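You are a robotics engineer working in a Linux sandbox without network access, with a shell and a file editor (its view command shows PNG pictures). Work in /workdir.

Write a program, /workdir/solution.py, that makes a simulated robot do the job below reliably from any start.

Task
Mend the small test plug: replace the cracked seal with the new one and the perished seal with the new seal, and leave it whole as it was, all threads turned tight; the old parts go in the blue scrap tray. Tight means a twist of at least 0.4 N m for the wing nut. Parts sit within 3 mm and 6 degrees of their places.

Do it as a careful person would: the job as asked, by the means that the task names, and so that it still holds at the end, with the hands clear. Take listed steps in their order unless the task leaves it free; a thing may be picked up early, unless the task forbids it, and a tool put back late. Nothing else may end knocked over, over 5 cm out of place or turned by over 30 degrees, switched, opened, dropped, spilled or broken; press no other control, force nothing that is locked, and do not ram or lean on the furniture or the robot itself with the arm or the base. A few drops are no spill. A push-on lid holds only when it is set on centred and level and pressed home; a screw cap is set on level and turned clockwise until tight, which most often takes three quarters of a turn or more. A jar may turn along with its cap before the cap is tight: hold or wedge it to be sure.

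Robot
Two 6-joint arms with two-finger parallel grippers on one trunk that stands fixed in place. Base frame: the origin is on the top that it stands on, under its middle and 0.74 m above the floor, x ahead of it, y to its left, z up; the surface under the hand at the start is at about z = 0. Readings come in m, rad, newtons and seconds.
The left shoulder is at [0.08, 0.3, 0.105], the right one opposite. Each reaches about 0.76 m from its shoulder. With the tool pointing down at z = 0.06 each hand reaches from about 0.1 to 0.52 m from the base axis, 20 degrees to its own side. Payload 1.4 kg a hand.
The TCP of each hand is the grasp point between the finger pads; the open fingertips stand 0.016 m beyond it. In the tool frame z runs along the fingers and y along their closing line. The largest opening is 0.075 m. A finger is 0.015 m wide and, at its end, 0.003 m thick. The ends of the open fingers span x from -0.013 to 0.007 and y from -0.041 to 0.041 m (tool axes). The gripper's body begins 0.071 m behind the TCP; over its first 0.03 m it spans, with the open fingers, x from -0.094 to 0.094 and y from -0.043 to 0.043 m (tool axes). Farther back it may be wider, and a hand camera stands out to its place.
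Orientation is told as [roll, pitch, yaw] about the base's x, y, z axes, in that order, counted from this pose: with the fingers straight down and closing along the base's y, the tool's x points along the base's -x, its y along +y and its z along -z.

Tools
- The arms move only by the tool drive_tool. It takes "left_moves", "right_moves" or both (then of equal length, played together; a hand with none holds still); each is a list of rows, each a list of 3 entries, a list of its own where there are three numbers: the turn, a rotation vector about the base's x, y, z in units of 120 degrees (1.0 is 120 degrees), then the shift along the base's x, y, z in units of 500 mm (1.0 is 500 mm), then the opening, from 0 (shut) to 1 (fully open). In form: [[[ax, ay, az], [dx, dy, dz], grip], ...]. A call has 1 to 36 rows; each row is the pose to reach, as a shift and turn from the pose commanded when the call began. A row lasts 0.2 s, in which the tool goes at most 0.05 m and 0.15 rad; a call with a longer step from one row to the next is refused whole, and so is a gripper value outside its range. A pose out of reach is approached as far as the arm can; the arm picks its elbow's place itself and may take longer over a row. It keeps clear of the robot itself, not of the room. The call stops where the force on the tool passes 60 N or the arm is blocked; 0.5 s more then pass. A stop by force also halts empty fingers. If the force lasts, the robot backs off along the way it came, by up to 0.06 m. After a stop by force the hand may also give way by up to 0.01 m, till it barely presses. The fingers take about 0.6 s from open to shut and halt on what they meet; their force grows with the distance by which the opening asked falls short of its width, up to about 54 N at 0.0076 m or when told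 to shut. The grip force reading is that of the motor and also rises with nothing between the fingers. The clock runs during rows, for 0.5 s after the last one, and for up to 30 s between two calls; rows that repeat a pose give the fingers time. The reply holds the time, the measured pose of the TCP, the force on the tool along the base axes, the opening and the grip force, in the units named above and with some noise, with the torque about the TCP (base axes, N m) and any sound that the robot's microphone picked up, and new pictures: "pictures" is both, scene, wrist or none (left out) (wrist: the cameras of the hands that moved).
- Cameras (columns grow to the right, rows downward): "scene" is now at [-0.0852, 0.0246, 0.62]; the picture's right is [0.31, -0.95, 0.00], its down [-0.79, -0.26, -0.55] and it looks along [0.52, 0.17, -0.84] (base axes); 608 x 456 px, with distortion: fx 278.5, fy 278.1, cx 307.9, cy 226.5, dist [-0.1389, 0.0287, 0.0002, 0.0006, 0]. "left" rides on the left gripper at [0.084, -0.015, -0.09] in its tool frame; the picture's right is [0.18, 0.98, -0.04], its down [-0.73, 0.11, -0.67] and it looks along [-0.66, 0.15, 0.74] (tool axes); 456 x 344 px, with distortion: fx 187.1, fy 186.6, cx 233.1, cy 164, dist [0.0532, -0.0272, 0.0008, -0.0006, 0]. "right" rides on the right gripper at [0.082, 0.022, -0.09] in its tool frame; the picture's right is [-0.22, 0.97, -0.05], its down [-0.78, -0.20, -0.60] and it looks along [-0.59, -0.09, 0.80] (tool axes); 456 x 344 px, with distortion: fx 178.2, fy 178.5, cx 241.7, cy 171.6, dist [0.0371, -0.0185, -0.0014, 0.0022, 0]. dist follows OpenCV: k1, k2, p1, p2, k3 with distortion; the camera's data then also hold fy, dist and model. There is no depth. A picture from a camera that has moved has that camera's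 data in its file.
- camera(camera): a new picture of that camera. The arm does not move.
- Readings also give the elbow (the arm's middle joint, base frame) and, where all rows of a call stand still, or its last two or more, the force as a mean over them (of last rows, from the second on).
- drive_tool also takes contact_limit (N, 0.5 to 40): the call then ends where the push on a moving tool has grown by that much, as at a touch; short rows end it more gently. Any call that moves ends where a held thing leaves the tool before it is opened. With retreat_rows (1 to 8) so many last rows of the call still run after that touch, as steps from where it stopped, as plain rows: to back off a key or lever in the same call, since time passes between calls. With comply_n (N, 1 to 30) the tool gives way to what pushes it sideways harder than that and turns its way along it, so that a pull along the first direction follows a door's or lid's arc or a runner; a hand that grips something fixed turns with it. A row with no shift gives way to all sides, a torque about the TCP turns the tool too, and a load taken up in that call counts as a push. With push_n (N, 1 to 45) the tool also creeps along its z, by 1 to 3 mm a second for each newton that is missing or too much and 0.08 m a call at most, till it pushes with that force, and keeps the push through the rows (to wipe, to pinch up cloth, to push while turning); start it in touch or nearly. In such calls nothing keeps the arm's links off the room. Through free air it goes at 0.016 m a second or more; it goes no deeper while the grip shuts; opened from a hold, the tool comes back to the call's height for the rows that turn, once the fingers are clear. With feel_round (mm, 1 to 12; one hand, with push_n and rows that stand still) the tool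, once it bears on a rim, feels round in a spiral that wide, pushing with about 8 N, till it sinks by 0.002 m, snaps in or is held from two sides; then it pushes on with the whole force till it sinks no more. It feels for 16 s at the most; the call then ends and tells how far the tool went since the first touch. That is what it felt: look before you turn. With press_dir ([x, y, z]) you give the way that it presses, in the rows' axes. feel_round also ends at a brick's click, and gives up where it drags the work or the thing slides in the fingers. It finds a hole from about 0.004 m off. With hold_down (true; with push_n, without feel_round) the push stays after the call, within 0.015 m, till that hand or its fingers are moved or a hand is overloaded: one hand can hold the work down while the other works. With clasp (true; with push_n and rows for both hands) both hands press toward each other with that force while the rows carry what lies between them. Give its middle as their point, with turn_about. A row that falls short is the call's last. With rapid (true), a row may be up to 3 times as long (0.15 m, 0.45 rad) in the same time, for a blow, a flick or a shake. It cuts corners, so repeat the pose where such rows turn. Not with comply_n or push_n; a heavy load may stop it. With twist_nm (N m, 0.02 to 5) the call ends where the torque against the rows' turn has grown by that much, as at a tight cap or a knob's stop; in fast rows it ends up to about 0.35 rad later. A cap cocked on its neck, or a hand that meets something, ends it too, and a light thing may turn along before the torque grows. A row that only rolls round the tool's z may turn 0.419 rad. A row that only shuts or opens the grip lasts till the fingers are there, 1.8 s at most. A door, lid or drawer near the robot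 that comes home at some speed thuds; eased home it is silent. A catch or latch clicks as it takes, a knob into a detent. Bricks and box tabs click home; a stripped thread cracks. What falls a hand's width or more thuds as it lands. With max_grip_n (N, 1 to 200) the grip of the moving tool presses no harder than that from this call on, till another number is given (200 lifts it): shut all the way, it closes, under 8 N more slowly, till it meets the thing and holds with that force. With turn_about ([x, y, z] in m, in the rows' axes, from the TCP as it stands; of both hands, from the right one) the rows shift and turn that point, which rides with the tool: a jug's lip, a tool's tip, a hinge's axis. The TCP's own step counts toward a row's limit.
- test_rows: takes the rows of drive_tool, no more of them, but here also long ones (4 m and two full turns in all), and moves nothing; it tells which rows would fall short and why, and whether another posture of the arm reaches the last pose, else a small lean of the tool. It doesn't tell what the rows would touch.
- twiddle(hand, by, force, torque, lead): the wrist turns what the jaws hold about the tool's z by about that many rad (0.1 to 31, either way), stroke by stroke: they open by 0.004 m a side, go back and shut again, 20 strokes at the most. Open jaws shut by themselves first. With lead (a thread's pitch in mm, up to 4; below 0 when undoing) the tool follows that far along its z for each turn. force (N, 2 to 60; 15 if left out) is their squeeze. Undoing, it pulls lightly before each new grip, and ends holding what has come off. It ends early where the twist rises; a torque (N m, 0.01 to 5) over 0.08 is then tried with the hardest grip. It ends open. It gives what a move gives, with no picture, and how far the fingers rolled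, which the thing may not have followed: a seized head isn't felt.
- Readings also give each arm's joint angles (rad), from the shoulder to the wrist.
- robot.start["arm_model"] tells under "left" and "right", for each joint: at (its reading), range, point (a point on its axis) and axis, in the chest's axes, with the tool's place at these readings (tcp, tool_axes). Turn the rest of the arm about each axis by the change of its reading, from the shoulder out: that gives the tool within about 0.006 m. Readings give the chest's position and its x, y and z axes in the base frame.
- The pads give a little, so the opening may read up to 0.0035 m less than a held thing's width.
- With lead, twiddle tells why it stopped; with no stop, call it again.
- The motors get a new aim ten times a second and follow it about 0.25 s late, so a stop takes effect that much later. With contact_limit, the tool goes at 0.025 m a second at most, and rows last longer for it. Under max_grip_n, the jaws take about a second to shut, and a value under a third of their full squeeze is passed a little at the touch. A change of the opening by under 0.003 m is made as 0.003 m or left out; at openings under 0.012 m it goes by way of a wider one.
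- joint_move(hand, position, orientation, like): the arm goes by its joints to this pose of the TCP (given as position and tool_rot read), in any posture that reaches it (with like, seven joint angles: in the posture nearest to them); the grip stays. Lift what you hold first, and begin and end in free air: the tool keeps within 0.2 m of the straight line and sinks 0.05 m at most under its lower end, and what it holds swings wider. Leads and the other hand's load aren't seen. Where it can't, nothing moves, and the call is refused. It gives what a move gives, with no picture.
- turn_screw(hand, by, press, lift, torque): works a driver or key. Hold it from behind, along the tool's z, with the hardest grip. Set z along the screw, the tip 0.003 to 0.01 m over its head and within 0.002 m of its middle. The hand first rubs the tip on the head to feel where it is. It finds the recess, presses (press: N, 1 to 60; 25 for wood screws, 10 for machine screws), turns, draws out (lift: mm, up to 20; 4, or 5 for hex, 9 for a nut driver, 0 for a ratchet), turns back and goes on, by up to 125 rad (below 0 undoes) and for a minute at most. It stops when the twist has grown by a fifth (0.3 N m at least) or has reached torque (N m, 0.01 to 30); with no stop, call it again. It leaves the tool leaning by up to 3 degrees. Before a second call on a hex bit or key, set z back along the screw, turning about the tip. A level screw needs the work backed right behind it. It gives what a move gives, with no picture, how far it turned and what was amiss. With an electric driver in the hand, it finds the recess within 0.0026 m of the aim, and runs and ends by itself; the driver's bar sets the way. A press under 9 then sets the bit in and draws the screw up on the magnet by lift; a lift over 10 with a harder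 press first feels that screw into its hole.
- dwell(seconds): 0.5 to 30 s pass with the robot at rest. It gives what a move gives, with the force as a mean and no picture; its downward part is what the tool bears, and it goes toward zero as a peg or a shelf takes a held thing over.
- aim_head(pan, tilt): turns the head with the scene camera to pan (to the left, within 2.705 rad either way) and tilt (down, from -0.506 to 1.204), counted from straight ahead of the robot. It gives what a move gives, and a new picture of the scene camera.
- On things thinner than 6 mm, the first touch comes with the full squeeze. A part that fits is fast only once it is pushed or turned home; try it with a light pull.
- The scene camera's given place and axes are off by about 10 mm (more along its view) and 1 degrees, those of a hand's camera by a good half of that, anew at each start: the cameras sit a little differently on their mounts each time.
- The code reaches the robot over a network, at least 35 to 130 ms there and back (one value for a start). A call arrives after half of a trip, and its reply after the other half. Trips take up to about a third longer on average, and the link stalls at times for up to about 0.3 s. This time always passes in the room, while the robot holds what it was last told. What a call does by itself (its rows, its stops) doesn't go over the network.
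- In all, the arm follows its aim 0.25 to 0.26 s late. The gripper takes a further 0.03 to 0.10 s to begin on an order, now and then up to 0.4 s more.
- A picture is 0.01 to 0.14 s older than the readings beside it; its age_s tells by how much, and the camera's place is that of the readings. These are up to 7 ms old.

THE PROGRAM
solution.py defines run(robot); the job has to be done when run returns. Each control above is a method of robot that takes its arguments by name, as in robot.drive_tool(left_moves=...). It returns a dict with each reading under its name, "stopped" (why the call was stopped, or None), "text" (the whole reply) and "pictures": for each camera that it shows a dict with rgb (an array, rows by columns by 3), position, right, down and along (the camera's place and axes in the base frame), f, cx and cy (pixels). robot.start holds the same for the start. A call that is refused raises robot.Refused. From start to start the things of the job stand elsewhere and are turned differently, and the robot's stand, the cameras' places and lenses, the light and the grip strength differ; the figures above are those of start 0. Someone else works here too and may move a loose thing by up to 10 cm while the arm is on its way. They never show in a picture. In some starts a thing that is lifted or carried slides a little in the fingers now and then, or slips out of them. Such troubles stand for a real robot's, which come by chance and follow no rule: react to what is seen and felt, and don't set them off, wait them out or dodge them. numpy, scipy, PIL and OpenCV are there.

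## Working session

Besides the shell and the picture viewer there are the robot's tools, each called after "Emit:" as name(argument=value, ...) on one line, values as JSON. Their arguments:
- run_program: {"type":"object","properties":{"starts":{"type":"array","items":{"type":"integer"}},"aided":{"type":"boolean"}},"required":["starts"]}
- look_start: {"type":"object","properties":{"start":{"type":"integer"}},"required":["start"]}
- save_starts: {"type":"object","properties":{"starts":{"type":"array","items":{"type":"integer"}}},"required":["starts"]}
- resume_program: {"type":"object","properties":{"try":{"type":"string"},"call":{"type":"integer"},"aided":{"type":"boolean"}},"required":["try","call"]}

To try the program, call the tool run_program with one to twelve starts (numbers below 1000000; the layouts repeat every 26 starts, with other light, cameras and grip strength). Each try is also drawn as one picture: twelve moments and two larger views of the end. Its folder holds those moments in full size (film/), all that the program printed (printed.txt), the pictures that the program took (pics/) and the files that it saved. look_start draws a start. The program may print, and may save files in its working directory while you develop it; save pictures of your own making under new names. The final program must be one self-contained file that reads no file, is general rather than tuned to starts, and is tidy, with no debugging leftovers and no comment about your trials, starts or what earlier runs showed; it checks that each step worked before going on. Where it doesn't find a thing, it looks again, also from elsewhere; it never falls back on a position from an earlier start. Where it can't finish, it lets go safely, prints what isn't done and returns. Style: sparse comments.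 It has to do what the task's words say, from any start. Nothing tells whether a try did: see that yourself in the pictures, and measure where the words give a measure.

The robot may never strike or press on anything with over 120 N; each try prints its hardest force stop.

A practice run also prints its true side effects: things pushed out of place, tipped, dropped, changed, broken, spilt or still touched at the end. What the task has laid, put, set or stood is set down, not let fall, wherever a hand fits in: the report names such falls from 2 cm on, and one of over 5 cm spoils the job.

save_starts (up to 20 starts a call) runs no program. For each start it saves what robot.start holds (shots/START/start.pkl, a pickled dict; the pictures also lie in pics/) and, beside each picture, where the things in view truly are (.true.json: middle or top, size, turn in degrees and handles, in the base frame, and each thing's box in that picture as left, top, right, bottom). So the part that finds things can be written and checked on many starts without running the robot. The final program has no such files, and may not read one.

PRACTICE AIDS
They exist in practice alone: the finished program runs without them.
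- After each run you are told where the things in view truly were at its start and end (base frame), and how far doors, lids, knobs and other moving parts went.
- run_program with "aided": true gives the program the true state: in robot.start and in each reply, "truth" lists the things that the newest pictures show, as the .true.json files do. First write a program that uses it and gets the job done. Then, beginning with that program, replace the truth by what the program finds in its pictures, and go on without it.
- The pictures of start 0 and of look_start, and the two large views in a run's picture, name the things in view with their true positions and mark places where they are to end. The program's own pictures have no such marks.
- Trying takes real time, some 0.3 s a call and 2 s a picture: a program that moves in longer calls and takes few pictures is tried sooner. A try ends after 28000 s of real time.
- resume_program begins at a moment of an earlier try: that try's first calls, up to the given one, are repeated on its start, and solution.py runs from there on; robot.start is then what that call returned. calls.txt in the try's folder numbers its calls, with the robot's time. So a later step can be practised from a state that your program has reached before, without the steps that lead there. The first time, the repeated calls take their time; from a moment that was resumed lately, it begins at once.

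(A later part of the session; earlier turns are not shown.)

```bash
cd /workdir && cat src/arm.py src/hands.py
```

```text
from survey import *


HOLD = np.array([0.0, 0.0, 0.012])      # where the axis of a held part passes between the pads


class Trouble(Exception):
    """The job can't go on."""


class Slipped(Trouble):
    """A step failed and may be tried again."""


class Rig:
    """The robot with its newest readings."""

    def __init__(self, robot):
        self.robot, self.state = robot, dict(robot.start)

    def call(self, control, **arguments):
        reply = getattr(self.robot, control)(**arguments)
        self.state.update(reply)
        return reply


def grasp(point, yaw, tilt):
    """Tool pose with upright pads round a point; the fingers lean forward by tilt."""
    R = rz(yaw) @ rotv([0.0, -tilt, 0.0]) @ DOWN
    return Pose(R, point - R @ HOLD)


def heading(pose):
    return np.arctan2(-pose.R[0, 1], pose.R[1, 1])


def tip_depth(tilt):
    return 0.0044 * np.cos(tilt) + 0.007 * abs(np.sin(tilt))


def raised(pose, height):
    return Pose(pose.R, pose.p + UP * height)


class Arm:
    def __init__(self, rig, name):
        self.rig, self.name = rig, name
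        self.chain = Chain(rig.state["arm_model"][name], np.array(rig.state["chest position"]) * UP)
        picture = rig.call("camera", camera=name)["pictures"][name]
        self.survey = Survey(self.chain, self.reading.inv() @ camera_pose(picture))
        self.command, self.opening = self.reading, 1.0

    def read(self, key):
        return np.array(self.rig.state[f"{self.name}_{key}"])

    @property
    def reading(self):
        return Pose(Rotation.from_euler("xyz", self.read("tool_rot")).as_matrix() @ DOWN, self.read("position"))

    @property
    def q(self):
        return self.read("joint angles")[self.chain.use]

    @property
    def gap(self):
        return float(self.read("finger_gap"))

    @property
    def pose(self):
        return self.survey.tool(self.q)

    def azimuth(self, point):
        return np.arctan2(point[1] - self.chain.foot[1], point[0] - self.chain.foot[0])

    def radius(self, points):
        return np.linalg.norm(points[..., :2] - self.chain.foot, axis=-1)

    def polar(self, radius, azimuth, z):
        return np.r_[self.chain.foot + radius * np.array([np.cos(azimuth), np.sin(azimuth)]), z]

    def solve(self, pose):
        """Joint readings for a pose, whatever their limits; None beyond the arm's length."""
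        azimuth = self.azimuth(pose.p)
        roll = wrap(heading(pose) - azimuth)
        q = np.array([azimuth * self.chain.axes[0, 2], 0.2, 1.5, 1.2, np.pi / 2, roll])
        goal = self.survey.base.inv() @ pose
        for _ in range(25):
            tool, J = self.chain.forward(q)
            error = goal.minus(tool)
            if np.abs(error).max() < 1e-4:
                return q - self.survey.x[6:12]
            step = np.linalg.solve(J.T @ J + 1e-5 * np.eye(6), J.T @ error)
            q = q + step / max(1.0, np.abs(step).max() / 0.4)
        return None

    def beyond(self, pose, margin=0.03):
        """How far a pose would take the joints past their limits."""
        q = self.solve(pose)
        if q is None:
            return 0.3
        return float(np.maximum(self.chain.limits[:, 0] - q, q - self.chain.limits[:, 1]).max() + margin)

    def leaned(self, pose, most=0.9):
        """The pose, leaning outward as far as the wrist needs; None if that isn't enough."""
        point, azimuth, lean = pose(HOLD), self.azimuth(pose.p), 0.0
        while lean <= most:
            R = rotv([lean * np.sin(azimuth), -lean * np.cos(azimuth), 0.0]) @ pose.R
            excess = self.beyond(Pose(R, point - R @ HOLD))
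            if excess <= 0:
                return Pose(R, point - R @ HOLD)
            lean += 0.5 * excess + 0.004
        return None

    def _motor_pose(self, pose):
        q = self.solve(pose)
        if q is None:
            raise Slipped("a pose is out of reach")
        return self.chain.forward(q)[0]

    def _rows(self, poses):
        steps = [pose.minus(self.command) for pose in poses]
        rows = [[(d[3:] / np.radians(120)).tolist(), (d[:3] / 0.5).tolist(), self.opening] for d in steps]
        return {f"{self.name}_moves": rows}

    def _play(self, poses, pace=0.03, **options):
        """Runs through poses as the motors read them; tells why it stopped, if it did."""
        rows, last = [], self.command
        for pose in poses:
            d = pose.minus(last)
            n = max(1, int(np.ceil(max(norm(d[:3]) / pace, norm(d[3:]) / 0.145))))
            rows += [last.nudged(d * i / n) for i in range(1, n + 1)]
            last = pose
        for first in range(0, len(rows), 36):
            part = rows[first:first + 36]
            reply = self.rig.call("drive_tool", **self._rows(part), **options)
            stop = reply["stopped"] or ("out of reach" if "out of reach" in reply["text"] else None)
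            self.command = self.reading if stop else part[-1]
            if stop:
                return stop
        return None

    def follow(self, poses, **options):
        return self._play([self._motor_pose(pose) for pose in poses], **options)

    def swing(self, angles):
        stop = self._play([self.chain.forward(q)[0] for q in angles], pace=0.04)
        if stop:
            raise Slipped(stop)

    def move(self, pose, pace=0.015, within=None):
        """Goes in a straight line, then creeps to within a distance; returns what is left to go."""
        goal = self._motor_pose(pose)
        stop = self._play([goal], pace)
        for _ in range(4 if within else 0):
            error = goal.minus(self.reading)
            if stop or norm(error[:3]) < within or norm(self.command.p - goal.p) > 0.012:
                break
            stop = self._play([self.command.nudged(np.r_[np.clip(0.9 * error[:3], -0.005, 0.005),
                                                         np.clip(0.5 * error[3:], -0.03, 0.03)])])
        if stop:
            raise Slipped(stop)
        left = goal.p - self.reading.p
        if within and norm(left) < 0.002:
            self.command = goal     # what was added to the command is the arm's sag here
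        return left

    def grip(self, gap, force=200.0):
        self.opening = float(np.clip(gap / SPAN, 0, 1))
        self._play([self.command] * 2, max_grip_n=force)

    def admits(self, pose):
        """Whether the robot lets the hand go there, clear of its own body."""
        above = self.leaned(grasp(self.polar(0.28, self.azimuth(pose.p), 0.12), self.azimuth(pose.p), 0.0))
        reply = self.rig.call("test_rows", **self._rows([self._motor_pose(p) for p in (above, pose)]))
        return "fall short" not in reply["text"]

    def look(self, free=True):
        self._play([self.command])
        view = View(self.rig.call("camera", camera=self.name)["pictures"][self.name])
        view.q, view.gap, view.free = self.q, self.gap, free
        view.hidden = hand_mask(view, self.survey.mount, view.gap, 0.0015 if self.survey.settled else 0.006)
        self.survey.place(view)
        view.tool = view.pose @ self.survey.mount.inv()
        return view

    def links(self):
        """Points along the arm, from its foot to the TCP."""
        joints = self.chain.joints(self.q)
        return np.vstack([np.r_[self.chain.foot, 0.0], joints, self.reading.p])
from scene import *
from arm import *


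class Part:
    """A part of the plug; its seat is the height of its foot on the plug."""

    SIZES = {"nut": (0.015, 0.032), "plate": (0.0248, 0.01), "spacer": (0.0238, 0.01),
             "old seal": (0.025, 0.01245), "new seal": (0.025, 0.01245)}

    def __init__(self, name, kind, seat, scale, fitted=True):
        self.name, self.kind, self.seat, self.fitted = name, kind, seat * scale, fitted
        self.radius, self.height = np.array(self.SIZES[kind]) * scale
        self.soft, self.hole = kind.endswith("seal"), 0.0097 * scale
        self.chamfer = (0.002 if self.soft else 0.0005) * scale
        self.squash = 0.005 if self.soft else 0.0
        self.pose = None        # where it was last seen lying loose


class Hands:
    """Finds, picks up, carries and sets down the loose parts."""

    TILTS = (0.0, 0.15, 0.3, 0.45, -0.2, -0.4)
    # Balls (x, y, z, radius) that cover the hand behind its fingertips.
    BODY = np.array([[x, 0.0, -0.105, 0.043] for x in (-0.05, -0.01)] + [[0.085, 0.0, -0.1, 0.03]]
                    + [[x, side * y, z, r] for side in (-1, 1)
                       for x, y, z, r in ((-0.005, 0.042, -0.018, 0.01), (-0.015, 0.048, -0.045, 0.017),
                                          (-0.04, 0.04, -0.08, 0.025))])

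    def __init__(self, robot):
        self.rig = Rig(robot)
        self.arms = [Arm(self.rig, name) for name in ("left", "right")]
        self.homes = {arm: arm.azimuth(arm.pose.p) for arm in self.arms}
        self.bench, self.parts = Bench(), []
        self.scale, self.plug_top = 1.0, 0.155
        self.arm = self.held = self.in_hand = self.looked_in_hand = None

    # Moving about

    def clearance(self, poses, gap, ignore=None):
        """Distance of the hand from known things, and from places that are only better avoided."""
        tips = [[0.0, side * (gap / 2 + 0.002), 0.011, 0.005] for side in (-1, 1)]
        load = [[*p, 0.012] for p in self.in_hand(circle(0.017, 0.01, 6))] if self.held else []
        balls = np.vstack([tips + load, self.BODY])
        points, r = np.array([pose(balls[:, :3]) for pose in poses]), balls[:, 3]
        z, bench = points[..., 2], self.bench

        def outside(distance, top):
            return np.where((distance > 0) & (z > top), np.hypot(distance, z - top), np.maximum(distance, z - top)) - r

        def column(centre, radius, top):
            return outside(np.linalg.norm(points[..., :2] - centre[:2], axis=2) - radius, top)

        hard = [column(bench.plug, 0.03, self.plug_top), outside(np.abs(bench.at(bench.from_tray, points)), 0.032),
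                np.where(r > 0.02, z - r, 1.0)]
        hard += [column(part.pose.p, 0.028, part.pose.p[2] + part.height) for part in self.parts
                 if part.pose and not part.fitted and part not in (ignore, self.held)]
        soft = [column(bench.plug, 0.07, 0.008), 0.25 * (bench.at(bench.from_tall, points) - r + 0.3 * z) + 0.012]
        soft += [np.linalg.norm(points - other.pose.p - UP * 0.1, axis=2) - r - 0.11
                 for other in self.arms if norm(other.pose.p - poses[0].p) > 0.1 and other is not self.arm]
        return np.min(hard, (0, 2)), np.min(soft, (0, 2))

    def travel(self, goal):
        """Swings the hand to a pose by the lowest way that keeps clear of things."""
        arm = self.arm
        start, goal = arm.pose, arm.leaned(goal)
        if goal is None:
            raise Slipped("a place is out of reach")
        ways = [[goal]]
        low = max(start.p[2], goal.p[2])
        for z in [low] + [z for z in (0.11, 0.17, 0.205) if z > low + 0.005]:
            ways.append([arm.leaned(raised(pose, z - pose.p[2])) for pose in (start, goal)] + [goal])
        middle = (arm.azimuth(start.p) + arm.azimuth(goal.p)) / 2
        ways += [[ways[1][0], arm.leaned(grasp(arm.polar(0.22, middle, low), middle, 0.0)), ways[1][1], goal]]
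        best = None
        for way in ways:
            if any(pose is None for pose in way):
                continue
            corners = [arm.q] + [arm.solve(pose) for pose in way]
            angles = np.vstack([np.linspace(a, b, int(np.abs((b - a) / [0.08, 0.1, 0.1, 0.12, 0.12, 0.12]).max()) + 2)[1:]
                                for a, b in zip(corners, corners[1:])])
            hard, soft = self.clearance([arm.survey.tool(q) for q in angles], arm.gap)
            cost = len(angles) + (np.maximum(0.025 - hard, 0) ** 2 / 3e-5 + np.maximum(0.02 - soft, 0) ** 2 / 1e-4).sum()
            cost += 1000 * (hard < 0.002).sum()
            if best is None or cost < best[0]:
                best = cost, angles
        arm.swing(best[1])

    def home(self, arm):
        return arm.leaned(grasp(arm.polar(0.19, self.homes[arm], 0.18), self.homes[arm], 0.0))

    def rest(self):
        if self.arm:
            self.travel(self.home(self.arm))

    def use(self, arm):
        if arm is not self.arm:
            self.rest()
            self.arm = arm
        if not arm.survey.settled:
            self.survey()

    def look_from(self, point, roll=0.0, tilt=0.0):
        self.travel(grasp(point, self.arm.azimuth(point) + roll, tilt))
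        return self.arm.look()

    def scene(self, pan=0.1):
        view = View(self.rig.call("aim_head", pan=pan, tilt=1.0)["pictures"]["scene"])
        view.hidden = robot_mask(view, [arm.links() for arm in self.arms])
        return view

    def survey(self, target=None):
        """Calibrates the arm from views of bare wood, then from views round a target, which it returns."""
        arm, bench = self.arm, self.bench
        bare = cv2.blur(bench.wood.astype(np.float32), (41, 41)) + np.minimum(bench.from_tall - 0.1, 0) * 5
        bare -= 3 * np.abs(arm.radius(bench.GRID) - 0.27) + 0.5 * np.abs(bench.GRID[..., 1] - 0.7 * arm.chain.foot[1])
        bare[bench.near(bench.plug, 0.18) | (bench.GRID[..., 0] < 0.15) | (arm.radius(bench.GRID) < 0.23)] = -9
        spot = bench.GRID.reshape(-1, 3)[bare.argmax()]
        for z in (0.18, 0.125, 0.065):
            self.look_from(spot + UP * z)
        centre, z = (spot, 0.15) if target is None else (target, 0.18)
        radius, azimuth = arm.radius(centre), arm.azimuth(centre)
        views = [self.look_from(arm.polar(max(radius - back, 0.19), azimuth, z), roll)
                 for back, roll in ((0.06, 0.0), (0.02, 0.8), (0.01, 1.5), (0.01, 0.0), (0.02, -0.8), (0.01, -1.5))]
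        arm.survey.settle()
        dbg("survey", arm.name, spot, arm.survey.x * np.r_[[1e3] * 3, [57.3] * 9, 1e3, 57.3, 57.3], [v.agreed for v in arm.survey.views], len(arm.survey.tips))
        return views

    # Finding

    def sight(self, view, part, half):
        """The likeliest pose of a loose part in a view, and the doubt about it."""
        near = part.pose.p * [1, 1, 0] if part.pose else np.array([0.3, 0.0, 0.0])
        if part.kind == "nut":
            places = [p for p in red_things(view, 0.015) if norm(p - near) < 1.4 * half]
            found = [(*fit_nut([view], Pose(p=p * [1, 1, 0]), self.scale, [0.003, 0.003, 0, 0, 0, 0.1]), "nut")
                     for p in sorted(places, key=lambda p: norm(p - near))[:4]]
        else:
            rings = Rings(view)
            found = [(pose, score, rings.kind(pose, part))
                     for pose, score in rings.search(near, half, part, 8 if half < 0.2 else 20)]
        best = None, np.inf
        for pose, score, kind in found:
            taken = any(o is not part and o.pose and not o.fitted and norm((o.pose.p - pose.p)[:2]) < 0.035
                        for o in self.parts)
            on_plug = hull_mask(view.rgb.shape, view.pixels(self.bench.plug * [1, 1, 0] + np.vstack(
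                [circle(0.02, 0.02), circle(0.02, 0.105 * self.scale)])))
            if score < 0.42 or taken or sample(on_plug, view.pixels(pose.p[None] + UP * 0.01))[0] > 0.5:
                continue
            wood = sample(wood_mask(view) | view.hidden, view.pixels(pose(circle(0.045)))).mean()
            doubt = 2 * max(0.6 - score, 0) + 0.3 * max(0.5 - wood, 0) + 0.25 * (kind != part.kind)
            doubt += 0.3 * (self.bench.at(self.bench.from_tall, pose.p) < -0.03)
            if part.pose:
                doubt += norm(pose.p - near) - 0.25 * (norm(pose.p - near) < 0.006)
            dbg("   sight", part.name, pose.p * 1e3, score, kind, float(wood), float(doubt))
            if doubt < best[1]:
                best = pose, doubt
        return best

    def outlooks(self, near=None):
        """Views from more and more places."""
        if near is not None and self.arm.radius(near) < 0.5:
            for roll in (0.0, 1.2, -1.2):
                radius = np.clip(self.arm.radius(near), 0.22, 0.42)
                yield self.look_from(self.arm.polar(radius, self.arm.azimuth(near), 0.175), roll)
        self.rest()
        yield self.scene()
        for arm in sorted(self.arms, key=lambda arm: arm is not self.arm)[:1 if self.held else 2]:
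            for radius, turn in ((0.24, 0.0), (0.24, 0.9), (0.38, 0.9), (0.4, 0.45), (0.4, 0.0), (0.35, -0.45)):
                point = arm.polar(radius, -turn * np.sign(arm.chain.foot[1]), 0.175)
                if self.bench.at(self.bench.from_tall, point) > 0.04:
                    self.use(arm)
                    yield self.look_from(point)
        self.rest()
        yield self.scene(0.6)
        yield self.scene(-0.5)

    def search(self, part):
        best = None, 0.5
        for view in self.outlooks(part.pose.p if part.pose else None):
            best = min(best, self.sight(view, part, 0.5), key=lambda sighting: sighting[1])
            if best[1] < 0.24:
                break
        if best[0] is None:
            raise Trouble(f"the {part.name} can't be found")
        part.pose = best[0]

    # Gripping

    def plan_grip(self, arm, part, tilts):
        """The best way for an arm to grip a loose part: its cost, the tool's pose and its tilt."""
        foot, azimuth = part.pose.p, arm.azimuth(part.pose.p)
        rolls = np.arange(-2.0, 2.01, 0.4)
        if part.kind == "nut":
            roll = wrap(np.arctan2(part.pose.R[1, 0], part.pose.R[0, 0]) - azimuth, np.pi)
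            rolls = [roll, roll - np.pi * np.sign(roll)]
        options = []
        for tilt in tilts:
            for roll in rolls:
                pose = grasp(foot + UP * (0.0015 + tip_depth(tilt)), azimuth + roll, tilt)
                hard, soft = np.min(self.clearance([pose, raised(pose, 0.04)], 0.068, part), 1)
                cost = 0.15 * abs(roll) + 0.5 * abs(tilt) + 40 * max(0.02 - hard, 0) + 20 * max(0.02 - soft, 0)
                options.append((cost + 2 * (hard < 0.003), pose, tilt))
        for cost, pose, tilt in sorted(options, key=lambda option: option[0]) if arm.radius(foot) < 0.66 else []:
            if max(arm.beyond(pose), arm.beyond(raised(pose, 0.025))) <= 0 and arm.admits(pose):
                return cost + 3 * max(arm.radius(foot) - 0.45, 0), pose, tilt
        return np.inf, None, None

    def close_on(self, part, pose):
        """Grips the part that lies at a pose between the fingers."""
        arm = self.arm
        if part.soft:
            arm.grip(2 * part.radius - part.squash, 20.0)
        else:
            arm.grip(0.0, 30.0)
        view = arm.look(free=False)
        in_hand = view.tool.inv() @ pose
        if part.kind != "nut":
            in_hand = view.tool.inv() @ Pose(rz(heading(view.tool)), pose.p)
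        elif in_hand.R[1, 1] < 0:
            in_hand = in_hand @ Pose(rz(np.pi))
        in_hand.p[1] = 0.0
        self.held, self.in_hand = part, in_hand
        self.looked_in_hand = self.see_held(view, in_hand)
        dbg("   closed", part.name, arm.gap * 1e3, arm.read("finger_force"), in_hand.p * 1e3, self.looked_in_hand.p * 1e3)

    def see_held(self, view, guess):
        """The pose of the held part in the tool's frame."""
        part, steps = self.held, [0.0015, 0.0005, 0.0015, 0, 0.04, 0]
        squash = max(2 * part.radius - view.gap, 0.0) * part.soft
        if part.kind == "nut":
            pose, score = fit_nut([view], view.tool @ guess, self.scale, steps[:5] + [0.04], any_turn=False)
        else:
            rings = Rings(view)
            starts = [guess @ Pose(p=[x, 0, z]) for x, z in ((0, 0), (0, -0.003), (0, -0.006), (0, 0.003), (0, 0.006))]
            pose, score = max((rings.fit(view.tool @ start, part, steps, squash) for start in starts),
                              key=lambda fit: fit[1])
        dbg("   held", part.name, score, (view.tool.inv() @ pose).minus(guess) * np.repeat([1e3, 57.3], 3), view.gap * 1e3, self.arm.read("finger_force"))
        felt = self.arm.read("finger_force") > 1.0 if part.soft else abs(view.gap - 2 * part.radius) < 0.005
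        if not felt and (score < 0.42 or not part.soft):
            self.held, part.pose = None, Pose(p=view.tool(HOLD) * [1, 1, 0])
            raise Slipped(f"the {part.name} isn't in the hand")
        return view.tool.inv() @ pose if score > 0.36 else guess

    def check_held(self):
        """Follows any slide of the held part; returns the view and how far it slid."""
        view = self.arm.look()
        seen = self.see_held(view, self.looked_in_hand)
        marks = circle(0.02, 0.005, 4)
        moved = view.pixels(view.tool(seen(marks))) - view.pixels(view.tool(self.looked_in_hand(marks)))
        slide = np.linalg.norm(moved, axis=1).max() / view.lens.f[0] * norm(view.pose.p - view.tool(HOLD))
        if slide > 0.0012:
            dbg("   SLID", slide * 1e3)
            self.in_hand, self.looked_in_hand = seen @ self.looked_in_hand.inv() @ self.in_hand, seen
        return view, slide

    def holding_at(self, foot, roll=0.0):
        """The tool's pose that holds the part level, with its foot at a point."""
        return Pose(rz(self.arm.azimuth(foot) + roll), foot) @ self.in_hand.inv()

    def rise(self, height):
        self.arm.move(self.arm.leaned(raised(self.arm.pose, height)) or self.arm.pose, 0.01)

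    def let_go(self, pose):
        part = self.held
        self.arm.grip(2 * part.radius + 0.012)
        self.held, part.pose = None, pose

    def pick_up(self, part, arm, tilts):
        """Lifts a loose part, with this arm and one of these tilts if it can; tells whether it could."""
        if part.pose is None:
            self.search(part)
        for _ in range(8):
            holder, (cost, pose, tilt) = arm, self.plan_grip(arm, part, tilts)
            if cost > 1.2:
                for other in self.arms:
                    plan = self.plan_grip(other, part, self.TILTS)
                    if plan[0] + 0.3 < cost:
                        holder, (cost, pose, tilt) = other, plan
            if pose is None:
                raise Trouble(f"the {part.name} is out of reach")
            dbg("pick", part.name, holder.name, part.pose.p * 1e3, cost, tilt, wrap(heading(pose) - holder.azimuth(pose.p)))
            self.use(holder)
            holder.grip(0.068)
            self.travel(raised(pose, 0.045))
            seen, doubt = self.sight(holder.look(), part, 0.14)
            if doubt > 0.24:
                self.search(part)
                continue
            shift, part.pose, before = seen.p - part.pose.p, seen, part.pose
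            turn = wrap(logr(seen.R @ before.R.T)[2], np.pi) * (part.kind == "nut")
            if norm(shift) > 0.012 or abs(turn) > 0.12:
                continue
            pose = grasp(pose(HOLD) + shift, heading(pose) + turn, tilt)
            holder.move(raised(pose, 0.022))
            blocked = holder.move(pose, 0.008, within=0.001)[2] < -0.005
            seen, doubt = self.sight(holder.look(free=False), part, 0.02)
            if not blocked and seen and norm(seen.p - part.pose.p) < 0.004:
                self.close_on(part, seen)
                self.rise(0.04)
                self.check_held()
                return holder is arm and tilt in tilts
            self.rise(0.045)
        raise Trouble(f"the {part.name} can't be gripped")

    def free_spots(self, taker):
        """Bare places where the working arm can leave a part for the taker, the best first."""
        bench = self.bench
        grid, cost = bench.GRID, 60 * np.maximum(0.055 - bench.room, 0) + 15 * np.maximum(0.1 - bench.from_tall, 0)
        away = np.linalg.norm(grid[..., :2] - bench.plug[:2], axis=2)
        cost += 2 * away + 60 * np.maximum(0.135 - away, 0) + 60 * np.maximum(0.075 - bench.from_tray, 0)
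        cost += 30 * np.maximum(0.14 - grid[..., 0], 0)
        for arm in {self.arm, taker}:
            cost += 30 * np.maximum(0.215 - arm.radius(grid), 0) + 15 * np.maximum(arm.radius(grid) - 0.38, 0)
        for part in self.parts:
            if part.pose and not part.fitted and part is not self.held:
                cost += 80 * np.maximum(0.09 - np.linalg.norm(grid[..., :2] - part.pose.p[:2], axis=2), 0)
        for _ in range(12):
            spot = grid.reshape(-1, 3)[cost.argmin()]
            dbg("   spot", spot * 1e3, float(cost.min()))
            cost[bench.near(spot, 0.025)] = np.inf
            yield spot

    def lower(self, foot, roll):
        """Lowers the held part onto a level place under it and lets go, unless something is in the way."""
        self.check_held()
        pose = self.arm.leaned(self.holding_at(foot, roll))
        if pose is None or self.arm.move(pose, 0.006, within=0.0012)[2] < -0.006:
            self.rise(0.03)
            return False
        self.let_go(Pose(rz(self.arm.azimuth(foot) + roll), foot))
        self.rise(0.045)
        return True

    def set_down(self, taker):
        arm, part = self.arm, self.held
        for spot in self.free_spots(taker):
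            for roll in (0.0, 0.8, -0.8):
                pose = self.holding_at(spot, roll)
                if arm.beyond(pose) <= 0 and arm.admits(pose):
                    self.travel(raised(pose, 0.035))
                    if not self.lower(spot, roll):
                        break
                    seen, doubt = self.sight(arm.look(), part, 0.05)
                    if doubt > 0.24:
                        raise Slipped(f"the {part.name} isn't where it was set down")
                    part.pose = seen
                    return
        raise Trouble(f"there is no room for the {part.name}")
```

```bash
cd /workdir && cat src/job.py
```

```text
from hands import *


PITCH = 0.002
THREAD_END = 0.1185     # height of the nut's foot where it leaves the thread
TIGHT = 0.7             # N m


class Repair(Hands):
    def __init__(self, robot):
        super().__init__(robot)
        self.main = self.nut = self.tilt = self.rolls = None

    def on_axis(self, z):
        return np.r_[self.bench.plug[:2], z]

    @property
    def azimuth(self):
        return self.main.azimuth(self.bench.plug)

    # Taking stock

    def find_plug(self):
        for arm in self.arms:
            above = arm.polar(max(arm.radius(arm.pose.p) - 0.04, 0.2), self.homes[arm], 0.18)
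            arm.move(arm.leaned(grasp(above, self.homes[arm], 0.0)), 0.03)
            arm.move(self.home(arm), 0.03)
        for pan in (0.1, 0.5, -0.3, 0.9, -0.7):
            view = self.scene(pan)
            self.bench.plug = spot_plug(view)
            if self.bench.plug is not None:
                self.bench.note_tray(view)
                self.bench.note_wood(view)
                self.bench.note_tall(view)
                return view
        raise Trouble("the test plug can't be found")

    def measure_stem(self, views):
        rough = self.bench.plug
        places = [min(found, key=lambda p: norm(p - rough)) for found in (red_things(v, STEM) for v in views) if found]
        if len(places) < 3:
            return None
        guess = Pose(p=np.r_[np.median(places, 0)[:2], 0.105])
        nut, fit = fit_nut(views, guess, 1.0, [0.008, 0.008, 0.005, 0, 0, 0.1])
        best = None, 3.0
        for z in np.arange(0.9, 1.11, 0.04) * STEM:
            bores = [find_bore(view, np.r_[nut.p[:2], z], 0.005)[0] for view in views]
            top, misses = meet([(view.pose.p, bore - view.pose.p) for view, bore in zip(views, bores)])
            agreement = (1 / (1 + (misses / 0.0007) ** 2)).sum() * (norm((top - nut.p)[:2]) < 0.004)
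            if fit > 0.3 and agreement > best[1]:
                best = top, agreement
        dbg("stem", best, nut.p * 1e3, fit)
        return best[0]

    def take_stock(self):
        overview, bench = self.find_plug(), self.bench
        self.arm = self.main = min(self.arms, key=lambda arm: arm.radius(bench.plug))
        top = self.measure_stem(self.survey(bench.plug))
        if top is None:
            top = self.measure_stem(self.survey(bench.plug))
        if top is None:
            raise Trouble("the plug's stem can't be made out")
        overview.pose.p += top - overview.on_level(overview.pixels(bench.plug), top[2])
        self.bench = bench = Bench()
        bench.plug, self.scale = top, top[2] / STEM
        for view in [overview] + self.main.survey.views:
            bench.note_tray(view)
        for view in self.main.survey.views:
            bench.note_wood(view)
        bench.note_tall(overview)

        stack = (("cracked seal", "old seal", 0.06), ("yellow spacer", "spacer", 0.0724),
                 ("perished seal", "old seal", 0.0824), ("pressure plate", "plate", 0.0949), ("wing nut", "nut", 0.1049))
        self.parts = [Part(*row, self.scale) for row in stack]
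        self.nut = self.parts[-1]
        for name, seat in (("lower new seal", 0.06), ("upper new seal", 0.0824)):
            part = Part(name, "new seal", seat, self.scale, fitted=False)
            for view in [overview] + self.main.survey.views[-6:]:
                pose, doubt = self.sight(view, part, 0.5)
                if doubt < 0.12:
                    part.pose = pose
                    break
            else:
                self.search(part)
            self.parts.append(part)
        if bench.tray is None:
            self.find_tray()

        self.use(self.main)
        above = self.on_axis(top[2] + 0.019)
        self.tilt = next((t for t in np.arange(0, 0.6, 0.04) if self.main.beyond(grasp(above, self.azimuth, t)) <= 0), None)
        if self.tilt is None:
            raise Trouble("the plug is out of reach")
        self.rolls = [next(roll for roll in side * np.arange(2.1, -1, -0.05)
                           if self.main.leaned(grasp(self.on_axis(top[2]), self.azimuth + roll + side * 0.04, 0.0), 0.4))
                      for side in (-1, 1)]
        dbg("stock", self.main.name, self.scale, self.tilt, self.rolls, bench.tray)

    def find_tray(self):
        if not any(self.bench.note_tray(view) for view in self.outlooks(self.bench.tray)):
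            raise Trouble("the scrap tray can't be found")

    def follow_stem(self, view):
        """The plug has play in its socket, so its stem is sighted afresh."""
        top, contrast = find_bore(view, self.bench.plug, 0.004)
        dbg("   bore", (top - self.bench.plug) * 1e3, contrast)
        if contrast > 0.2 and norm(top - self.bench.plug) < 0.0035:
            self.bench.plug = self.bench.plug + 0.6 * (top - self.bench.plug)

    def ring_on_stem(self, part):
        """Looks for a ring on top of the stack, at its seat or above; its pose, or None."""
        self.use(self.main)
        top = self.bench.plug[2]
        self.main.grip(SPAN)
        view = self.look_from(self.on_axis(top + 0.018), 0.0, self.tilt)
        self.follow_stem(view)
        shaft = np.vstack([circle(0.0085 * self.scale, z) for z in (part.seat + part.height + 0.004, top)])
        rings = Rings(view, hull_mask(view.rgb.shape, view.pixels(self.on_axis(0.0) + shaft)))
        fits = [rings.fit(Pose(p=self.on_axis(z)), part, [0.0006, 0.0006, 0, 0, 0, 0])
                for z in np.r_[part.seat, part.seat - 0.0112 * self.scale, np.arange(part.seat + 0.005, top, 0.004)]]
        scores = [score - 30 * max(norm((pose.p - self.bench.plug)[:2]) - 0.002, 0) for pose, score in fits]
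        scores[0] += 0.02
        best = int(np.argmax(scores))
        dbg("   on stem", part.name, np.array(scores[:4]), best, rings.kind(fits[best][0], part), (fits[best][0].p - self.bench.plug)[:2] * 1e3)
        return fits[best][0] if best != 1 and scores[best] > 0.4 else None

    # The nut

    def nut_grip(self, z, roll, tilt=0.0):
        pose = self.main.leaned(grasp(self.on_axis(z + 0.0035 + tip_depth(tilt)), self.azimuth + roll, tilt))
        if pose is None:
            raise Slipped("the nut is out of reach")
        return pose

    def see_nut(self, z):
        """The height of the nut on the stem and the roll of the hand that matches its wings; None if it isn't there."""
        view = self.main.look()
        pose, fit = fit_nut([view], Pose(rz(self.azimuth), self.on_axis(z)), self.scale, [0, 0, 0.002, 0, 0, 0.1])
        pose, fit = fit_nut([view], pose, self.scale, [0.0005, 0.0005, 0, 0, 0, 0.03], any_turn=False)
        dbg("   nut", (pose.p - self.on_axis(self.nut.seat)) * 1e3, wrap(logr(pose.R)[2] - self.azimuth, np.pi) * 57.3, fit, truth("wing nut"))
        if fit < 0.3:
            raise Slipped("the wing nut isn't on the stem")
        return max(pose.p[2], self.nut.seat), wrap(logr(pose.R)[2] - self.azimuth, np.pi)

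    def reach_round_nut(self):
        """Brings the open fingers down beside the nut, where they can pass round its wings."""
        self.use(self.main)
        self.main.grip(SPAN)
        self.plug_top = (THREAD_END + 0.032) * self.scale
        self.travel(grasp(self.on_axis(self.plug_top + 0.012), self.azimuth, 0.0))
        self.main.move(self.nut_grip(self.plug_top - 0.003, 0.0), within=0.0015)
        z, _ = self.see_nut(0.112 * self.scale)
        self.main.move(self.nut_grip(z, 0.0), 0.008, within=0.001)
        return self.see_nut(z)

    def sweep(self, z, roll, lead=0.0, tilt=0.0, step=0.13, **options):
        """Rolls the hand round the stem."""
        start = wrap(heading(self.main.pose) - self.azimuth)
        turns = np.linspace(0, roll - start, int(abs(roll - start) / step) + 2)[1:]
        return self.main.follow([self.nut_grip(z + lead * turn / (2 * np.pi), start + turn, tilt) for turn in turns],
                                **options)

    def take_hub(self, z, wings, way, force):
        """Grips the nut's hub with as much of the wrist's travel left as can be, for a turn that way."""
        low, high = self.rolls
        roll = low - 0.15 + (wings - low + 0.15) % np.pi if way > 0 else high + 0.15 - (high + 0.15 - wings) % np.pi
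        roll = np.clip(roll, low, high)
        if self.sweep(z, roll):
            raise Slipped("the hand can't pass round the nut")
        self.main.move(self.nut_grip(z, roll), within=0.001)
        self.main.grip(0.0, force)
        if abs(self.main.gap - 2 * self.nut.radius) > 0.004:
            raise Slipped("the fingers missed the nut's hub")
        return roll

    def release_nut(self, z):
        self.main.grip(SPAN)
        self.main.move(self.nut_grip(z, wrap(heading(self.main.pose) - self.azimuth)), within=0.0015)
        return self.see_nut(z)

    def unscrew(self):
        """Runs the nut to the end of its thread; returns its height there and the roll of its wings."""
        lead, end = PITCH * self.scale, THREAD_END * self.scale
        z, wings = self.reach_round_nut()
        to_go = 2 * np.pi * (max(end - z, 0.0) / lead + 0.5)
        for stroke in range(26):
            start = self.take_hub(z, wings, 1, 200.0 if z < self.nut.seat + 0.001 or stroke == 0 else 22.0)
            last = to_go < 0.5 and start < -1.0
            stop = -0.7 if last else np.pi / 2
            if self.sweep(z, stop, lead):
                raise Slipped("the nut won't turn")
            z, wings = self.release_nut(min(z + lead * (stop - start) / (2 * np.pi), end))
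            to_go = max(to_go - (stop - start), 2 * np.pi * (end - z - 0.002) / lead)
            if last:
                return min(z, end), wings
        raise Trouble("the wing nut doesn't come off")

    def screw_down(self):
        """Runs the nut down until it bears, then twists it tight; tells whether it is."""
        arm, lead = self.main, PITCH * self.scale
        z, wings = self.reach_round_nut()
        bears, heights = False, []
        for _ in range(30):
            start = self.take_hub(z, wings, -1, 200.0 if bears else 22.0)
            if bears:
                tight = self.sweep(z - 0.001, max(start - 0.85, self.rolls[0]), step=0.025, twist_nm=TIGHT)
                dbg("   tighten", start, wrap(heading(arm.pose) - self.azimuth), tight, arm.read("torque"))
                before, (z, wings) = wings, self.release_nut(z)
                if tight and "torque" in tight and abs(wrap(wings - before, np.pi)) < 0.06:
                    return True
                bears = bool(tight)
                continue
            stop = self.sweep(z - 0.0015, -np.pi / 2, lead, twist_nm=0.25)
            dbg("   run", start, wrap(heading(arm.pose) - self.azimuth), stop, arm.read("torque"))
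            z, wings = self.release_nut(max(z - 0.5 * lead, self.nut.seat))
            bears = bool(stop) and z < self.nut.seat + 0.003
            heights.append(z)
            if len(heights) > 5 and z > max(heights[-6] - 0.002, self.nut.seat + 0.003):
                break
        return False

    # Taking apart and putting together

    def lift_off(self, part):
        """Draws the topmost part off the stem."""
        arm, top = self.main, self.bench.plug[2]
        if part is self.nut:
            z, wings = self.unscrew()
            arm.move(self.nut_grip(z, wings, self.tilt), within=0.001)
            self.close_on(part, Pose(rz(self.azimuth + wings), self.on_axis(z)))
            self.sweep(z + 0.002, 0.0, tilt=self.tilt)
        else:
            pose = self.ring_on_stem(part) or Pose(p=self.on_axis(part.seat))
            z = pose.p[2]
            arm.move(grasp(pose.p + UP * (0.0018 + tip_depth(self.tilt)), self.azimuth, self.tilt), within=0.0008)
            self.close_on(part, pose)
        if arm.move(self.holding_at(self.on_axis(min(z + 0.012, top + 0.006))), 0.003)[2] > 0.007:
            arm.move(self.holding_at(self.on_axis(z)))
            self.let_go(None)
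            raise Slipped(f"the {part.name} is still fast")
        arm.move(arm.leaned(self.holding_at(self.on_axis(top + 0.009))), 0.008, within=0.0015)
        self.check_held()
        part.fitted, self.plug_top = False, top

    def lay_aside(self, part):
        if part.fitted:
            self.lift_off(part)
            self.set_down(self.main)
        return True

    def scrap(self, part):
        bench = self.bench
        if not part.fitted and bench.at(bench.from_tray, part.pose.p) < -0.02:
            return True
        arm = self.main if self.main.radius(bench.tray) < 0.48 else min(self.arms, key=lambda a: a.radius(bench.tray) - 0.03 * (a is self.main))
        if part.fitted:
            self.lift_off(part)
        else:
            lean = float(np.clip(3 * (arm.radius(bench.tray) - 0.45), 0, 0.3))
            self.pick_up(part, arm, [lean])
        if self.arm is not arm:
            self.set_down(arm)
            return False
        for _ in range(4):
            radius = np.clip(arm.radius(bench.tray) + 0.01, 0.22, 0.52)
            if not bench.note_tray(self.look_from(arm.polar(radius, arm.azimuth(bench.tray), 0.15))):
                self.find_tray()
            place = self.place_in_tray()
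            if place is None:
                continue
            self.travel(raised(self.holding_at(*place), 0.045))
            if bench.note_tray(arm.look()) and bench.at(bench.from_tray, place[0]) > -0.028:
                continue
            if self.lower(*place):
                self.rise(0.06)
                return self.lies_in_tray(part)
        self.set_down(self.main)
        return False

    def place_in_tray(self):
        """A free place on the tray's floor and a roll of the hand that keeps the fingers off its walls."""
        arm, bench = self.arm, self.bench
        cells = np.argwhere(bench.tray_room[::2, ::2] > min(0.036, bench.tray_room.max() - 0.006)) * 2
        first = not any(p.kind == "old seal" and p is not self.held and not p.fitted for p in self.parts)
        options = []
        for i, j in cells:
            foot = bench.GRID[i, j] + UP * 0.0045
            for roll in (0.0, 0.5, -0.5, 1.0, -1.0):
                hard, _ = self.clearance([self.holding_at(foot, roll)], 0.064)
                cost = 0.2 * abs(roll) + 60 * max(0.012 - hard[0], 0) + 8 * max(arm.radius(foot) - 0.5, 0)
                cost += 10 * max(0.22 - arm.radius(foot), 0) - 6 * first * min(norm(foot - bench.tray), 0.04)
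                options.append((cost, foot, roll))
        for cost, foot, roll in sorted(options, key=lambda option: option[0])[:200:4]:
            pose = arm.leaned(self.holding_at(foot, roll), 0.35)
            if pose and arm.leaned(raised(pose, 0.045)) and arm.admits(pose):
                dbg("   tray", bench.tray * 1e3, foot * 1e3, roll, cost, float(bench.tray_room.max()))
                return foot, roll
        return None

    def lies_in_tray(self, part):
        view = self.arm.look()
        self.bench.note_tray(view)
        found = Rings(view).search(part.pose.p, 0.03, part, 4)
        dbg("   in tray", [(p.p * 1e3, s) for p, s in found[:1]], float(self.bench.at(self.bench.from_tray, part.pose.p)))
        if not found or found[0][1] < 0.4:
            raise Slipped(f"the {part.name} isn't seen in the tray")
        part.pose = found[0][0]
        return self.bench.at(self.bench.from_tray, part.pose.p) < -0.015

    def put_on(self, part):
        arm, top = self.main, self.bench.plug[2]
        if not part.fitted:
            if not self.pick_up(part, arm, [self.tilt]):
                self.set_down(arm)
                return False
            roll = 0.7 if part is self.nut else 0.0
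            self.travel(self.holding_at(self.on_axis(top + 0.012), roll))
            view, _ = self.check_held()
            offset = arm.pose.p - view.tool.p

            def held_at(z):
                pose = arm.leaned(self.holding_at(self.on_axis(z) + offset, roll), 0.15)
                if pose is None:
                    raise Slipped(f"the {part.name} hangs askew")
                return pose

            left = arm.move(held_at(top + 0.003), 0.004, within=0.0006)
            dbg("   over", part.name, offset * 1e3, left * 1e3)
            entry = THREAD_END * self.scale - 0.002 if part is self.nut else top - 0.012
            left = arm.move(held_at(entry), 0.003)
            slide = self.check_held()[1]
            dbg("   entered", left * 1e3, slide * 1e3, truth(part.name), truth("test plug body"))
            if left[2] < -0.007 or slide > 0.004:
                raise Slipped(f"the {part.name} caught on the stem")
            if part is self.nut:
                self.sweep(entry - 0.002, -0.7, PITCH * self.scale, self.tilt)
            else:
                left = arm.move(held_at(part.seat), 0.008, within=0.0015)
                dbg("   down", left * 1e3)
            self.let_go(Pose(p=self.on_axis(0.0)))
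            part.fitted = True
            self.leave_plug()
        return part is self.nut or self.seat(part)

    def seat(self, part):
        """Tells whether a ring lies on its seat; one that hangs on the stem is pushed down."""
        pose = self.ring_on_stem(part)
        if pose is None:
            raise Slipped(f"the {part.name} isn't on the stem")
        if pose.p[2] < part.seat + 0.003:
            return True
        self.main.grip(0.03 * self.scale)
        level = part.seat + part.height + tip_depth(self.tilt) - 0.004
        self.main.move(grasp(self.on_axis(self.bench.plug[2] + 0.018), self.azimuth, self.tilt), within=0.001)
        self.main.follow([grasp(self.on_axis(level), self.azimuth, self.tilt)], pace=0.005, contact_limit=20.0)
        self.leave_plug()
        return False

    def tighten(self, nut):
        if not nut.fitted and not self.put_on(nut):
            return False
        tight = self.screw_down()
        self.leave_plug()
        if not tight:
            self.lay_aside(nut)
        return tight

    def leave_plug(self):
        """Draws the hand straight up if it is round the plug."""
        hold = self.arm.pose(HOLD)
        if norm((hold - self.bench.plug)[:2]) < 0.03:
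            if not self.held:
                self.arm.grip(SPAN)
            nut_on = self.nut.fitted and not self.held
            self.plug_top = (THREAD_END + 0.032) * self.scale if nut_on else self.bench.plug[2]
            self.rise(max(self.plug_top + 0.018 - hold[2], 0.0))

    def recover(self, part):
        """After a failed step: frees the hand and finds out where the part now is."""
        self.leave_plug()
        if self.held:
            self.check_held()
            part.fitted = False
            self.set_down(self.arm)
            return
        self.rise(max(0.06 - self.arm.pose.p[2], 0.0))
        if part is self.nut:
            try:
                self.reach_round_nut()
                part.fitted = True
            except Slipped:
                part.fitted = False
            self.leave_plug()
        else:
            part.fitted = self.ring_on_stem(part) is not None
        if not part.fitted:
            self.search(part)

    def insist(self, step, part):
        failure = None
        for _ in range(10):
            try:
                if failure:
                    self.recover(part)
                    failure = None
                if step(part):
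                    return
            except Slipped as error:
                dbg("SLIPPED", error, truth(part.name))
                failure = error
        raise Trouble(str(failure or f"the {part.name} won't go where it belongs"))

    def steps(self):
        cracked, spacer, perished, plate, nut, lower, upper = self.parts
        return ([(self.scrap if part.soft else self.lay_aside, part) for part in (nut, plate, perished, spacer, cracked)]
                + [(self.put_on, part) for part in (lower, spacer, upper, plate, nut)] + [(self.tighten, nut)])

    def stand_clear(self):
        if self.arm is None:
            return
        try:
            if self.nut:
                self.leave_plug()
            if self.held:
                self.set_down(self.arm)
            self.rest()
        except Trouble as error:
            print(f"The hand could not be drawn back: {error}.")


def run(robot):
    robot = Rec(robot)  # dbg
    repair, left = Repair(robot), None
    try:
        repair.take_stock()
        left = repair.steps()
        while left:
            dbg("STEP", left[0][0].__name__, left[0][1].name)
            repair.insist(*left[0])
            left.pop(0)
        print("The plug is mended and tight, and the old seals are in the scrap tray.")
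    except (Trouble, robot.Refused) as error:
        undone = [f"{step.__name__.replace('_', ' ')} the {part.name}" for step, part in left or []]
        print(f"Stopped: {error}. Not done: {', '.join(undone) or 'the whole repair'}.")
    repair.stand_clear()
```

```bash
cd /workdir && cat runs/010_start1/trace.txt | cut -c1-300; ls runs/010_start1 runs/010_start0; cat tools/ld.py tools/rp.py
```

```text
34 survey right [ 0.3  -0.18  0.  ] [-4.31  4.   -3.73  0.12 -0.21  0.4   0.    0.38  0.19 -0.45 -0.13 -1.63 -1.69 -0.14 -0.9 ] [0, 257, 374, 324, 286, 346, 276, 440, 458] 2
34 stem (None, 3.0) [350.37 -13.69 110.62] 0.162
61 survey right [ 0.3  -0.18  0.  ] [-4.29  3.98 -3.71  0.12 -0.21  0.39  0.    0.38  0.19 -0.45 -0.13 -1.63 -1.64 -0.14 -0.9 ] [0, 257, 374, 324, 286, 346, 276, 440, 458] 2
61 stem (None, 3.0) [350.53 -13.82 110.31] 0.179
runs/010_start0:
calls.txt
film
film.png
log.pkl
pics
printed.txt
solution.py
trace.txt

runs/010_start1:
calls.txt
film
film.png
log.pkl
pics
printed.txt
solution.py
trace.txt
import pickle,glob,numpy as np,cv2
def load(run):
    d=sorted(glob.glob(f'/workdir/runs/{run}*'))[0] if not run.startswith('/') else run
    L=[]
    with open(d+'/log.pkl','rb') as f:
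        while True:
            try: L.append(pickle.load(f))
            except (EOFError,pickle.UnpicklingError): break
    return L
def mosaic(ims,n,path,scale=1):
    ims=[cv2.resize(i,None,fx=scale,fy=scale,interpolation=cv2.INTER_CUBIC) if scale!=1 else i for i in ims]
    H=max(i.shape[0] for i in ims);W=max(i.shape[1] for i in ims)
    ims=[np.pad(i if i.ndim==3 else np.dstack([i]*3),((0,H-i.shape[0]),(0,W-i.shape[1]),(0,0))) for i in ims]
    while len(ims)%n: ims.append(np.zeros_like(ims[0]))
    cv2.imwrite(path,np.vstack([np.hstack(ims[i:i+n]) for i in range(0,len(ims),n)])[:,:,::-1])
def label(im,t):
    im=np.ascontiguousarray(im).copy()
    cv2.putText(im,str(t),(3,14),cv2.FONT_HERSHEY_SIMPLEX,.45,(0,0,0),3);cv2.putText(im,str(t),(3,14),cv2.FONT_HERSHEY_SIMPLEX,.45,(0,255,0),1);return im
import sys,time;sys.path.insert(0,'/workdir/src')
from ld import *
from survey import *
np.set_printoptions(precision=2,suppress=True,linewidth=200)
U=np.repeat([1e3,57.3],3);UX=np.r_[U,[57.3]*6,1e3,57.3,57.3]
def toolpose(o,h): return Pose(Rotation.from_euler('xyz',o[h+'_tool_rot']).as_matrix()@DOWN,o[h+'_position'])
def replay(run,h='left',use=None,nset=99,verbose=False):
    L=load(run);st=L[0][2]
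    S=Survey(Chain(st['arm_model'][h],[0,0,.105]),toolpose(st,h).inv()@camera_pose(st['pictures'][h]));V={}
    state={}
    for n,(name,kw,o,tag) in enumerate(L):
        state.update({k:x for k,x in o.items() if k!='pictures'});o={**state,**o}
        if h not in o.get('pictures',{}) or (use is not None and n not in use): continue
        v=View(o['pictures'][h]);v.q=np.array(o[h+'_joint angles'])[S.chain.use];v.gap=o[h+'_finger_gap'];v.tag=tag;v.o=o
        v.hidden=hand_mask(v,S.mount,v.gap,.0015 if S.settled else .006);t=time.time();g=S.tool(v.q)@S.mount
        S.place(v);V[n]=v
        if verbose: print(n,v.agreed,v.pose.minus(g)*U,round(time.time()-t,2))
        if len(V)==nset: S.settle()
    return L,S,V
def scene_thing(st,name): return [t for t in st['truth'] if t['name']==name]
if __name__=='__main__':
    for run in sys.argv[1:]:
        L,S,V=replay(run,use=[1,6,7,8,9,10,12,16,17,21,22,23,28,29,37] if run[:3]=='004' else [0,1,8,10,12,14,16,18,20,21,22],verbose=run==sys.argv[1])
        print(run,S.x*UX,scene_thing(L[0][2],'leaflet')[0]['foot_top_z'][0])
        S.find_tips();m=S.mount;r=[m.R@S.views[0].lens.rays(px) for _,px in S.tips]
        # both tips share x and z
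        A=np.c_[-r[0],r[1]];t=np.linalg.lstsq(A,[0,.078,0],rcond=None)[0]
        print('   tips',(m.p+t[0]*r[0])*1e3,(m.p+t[1]*r[1])*1e3)
```

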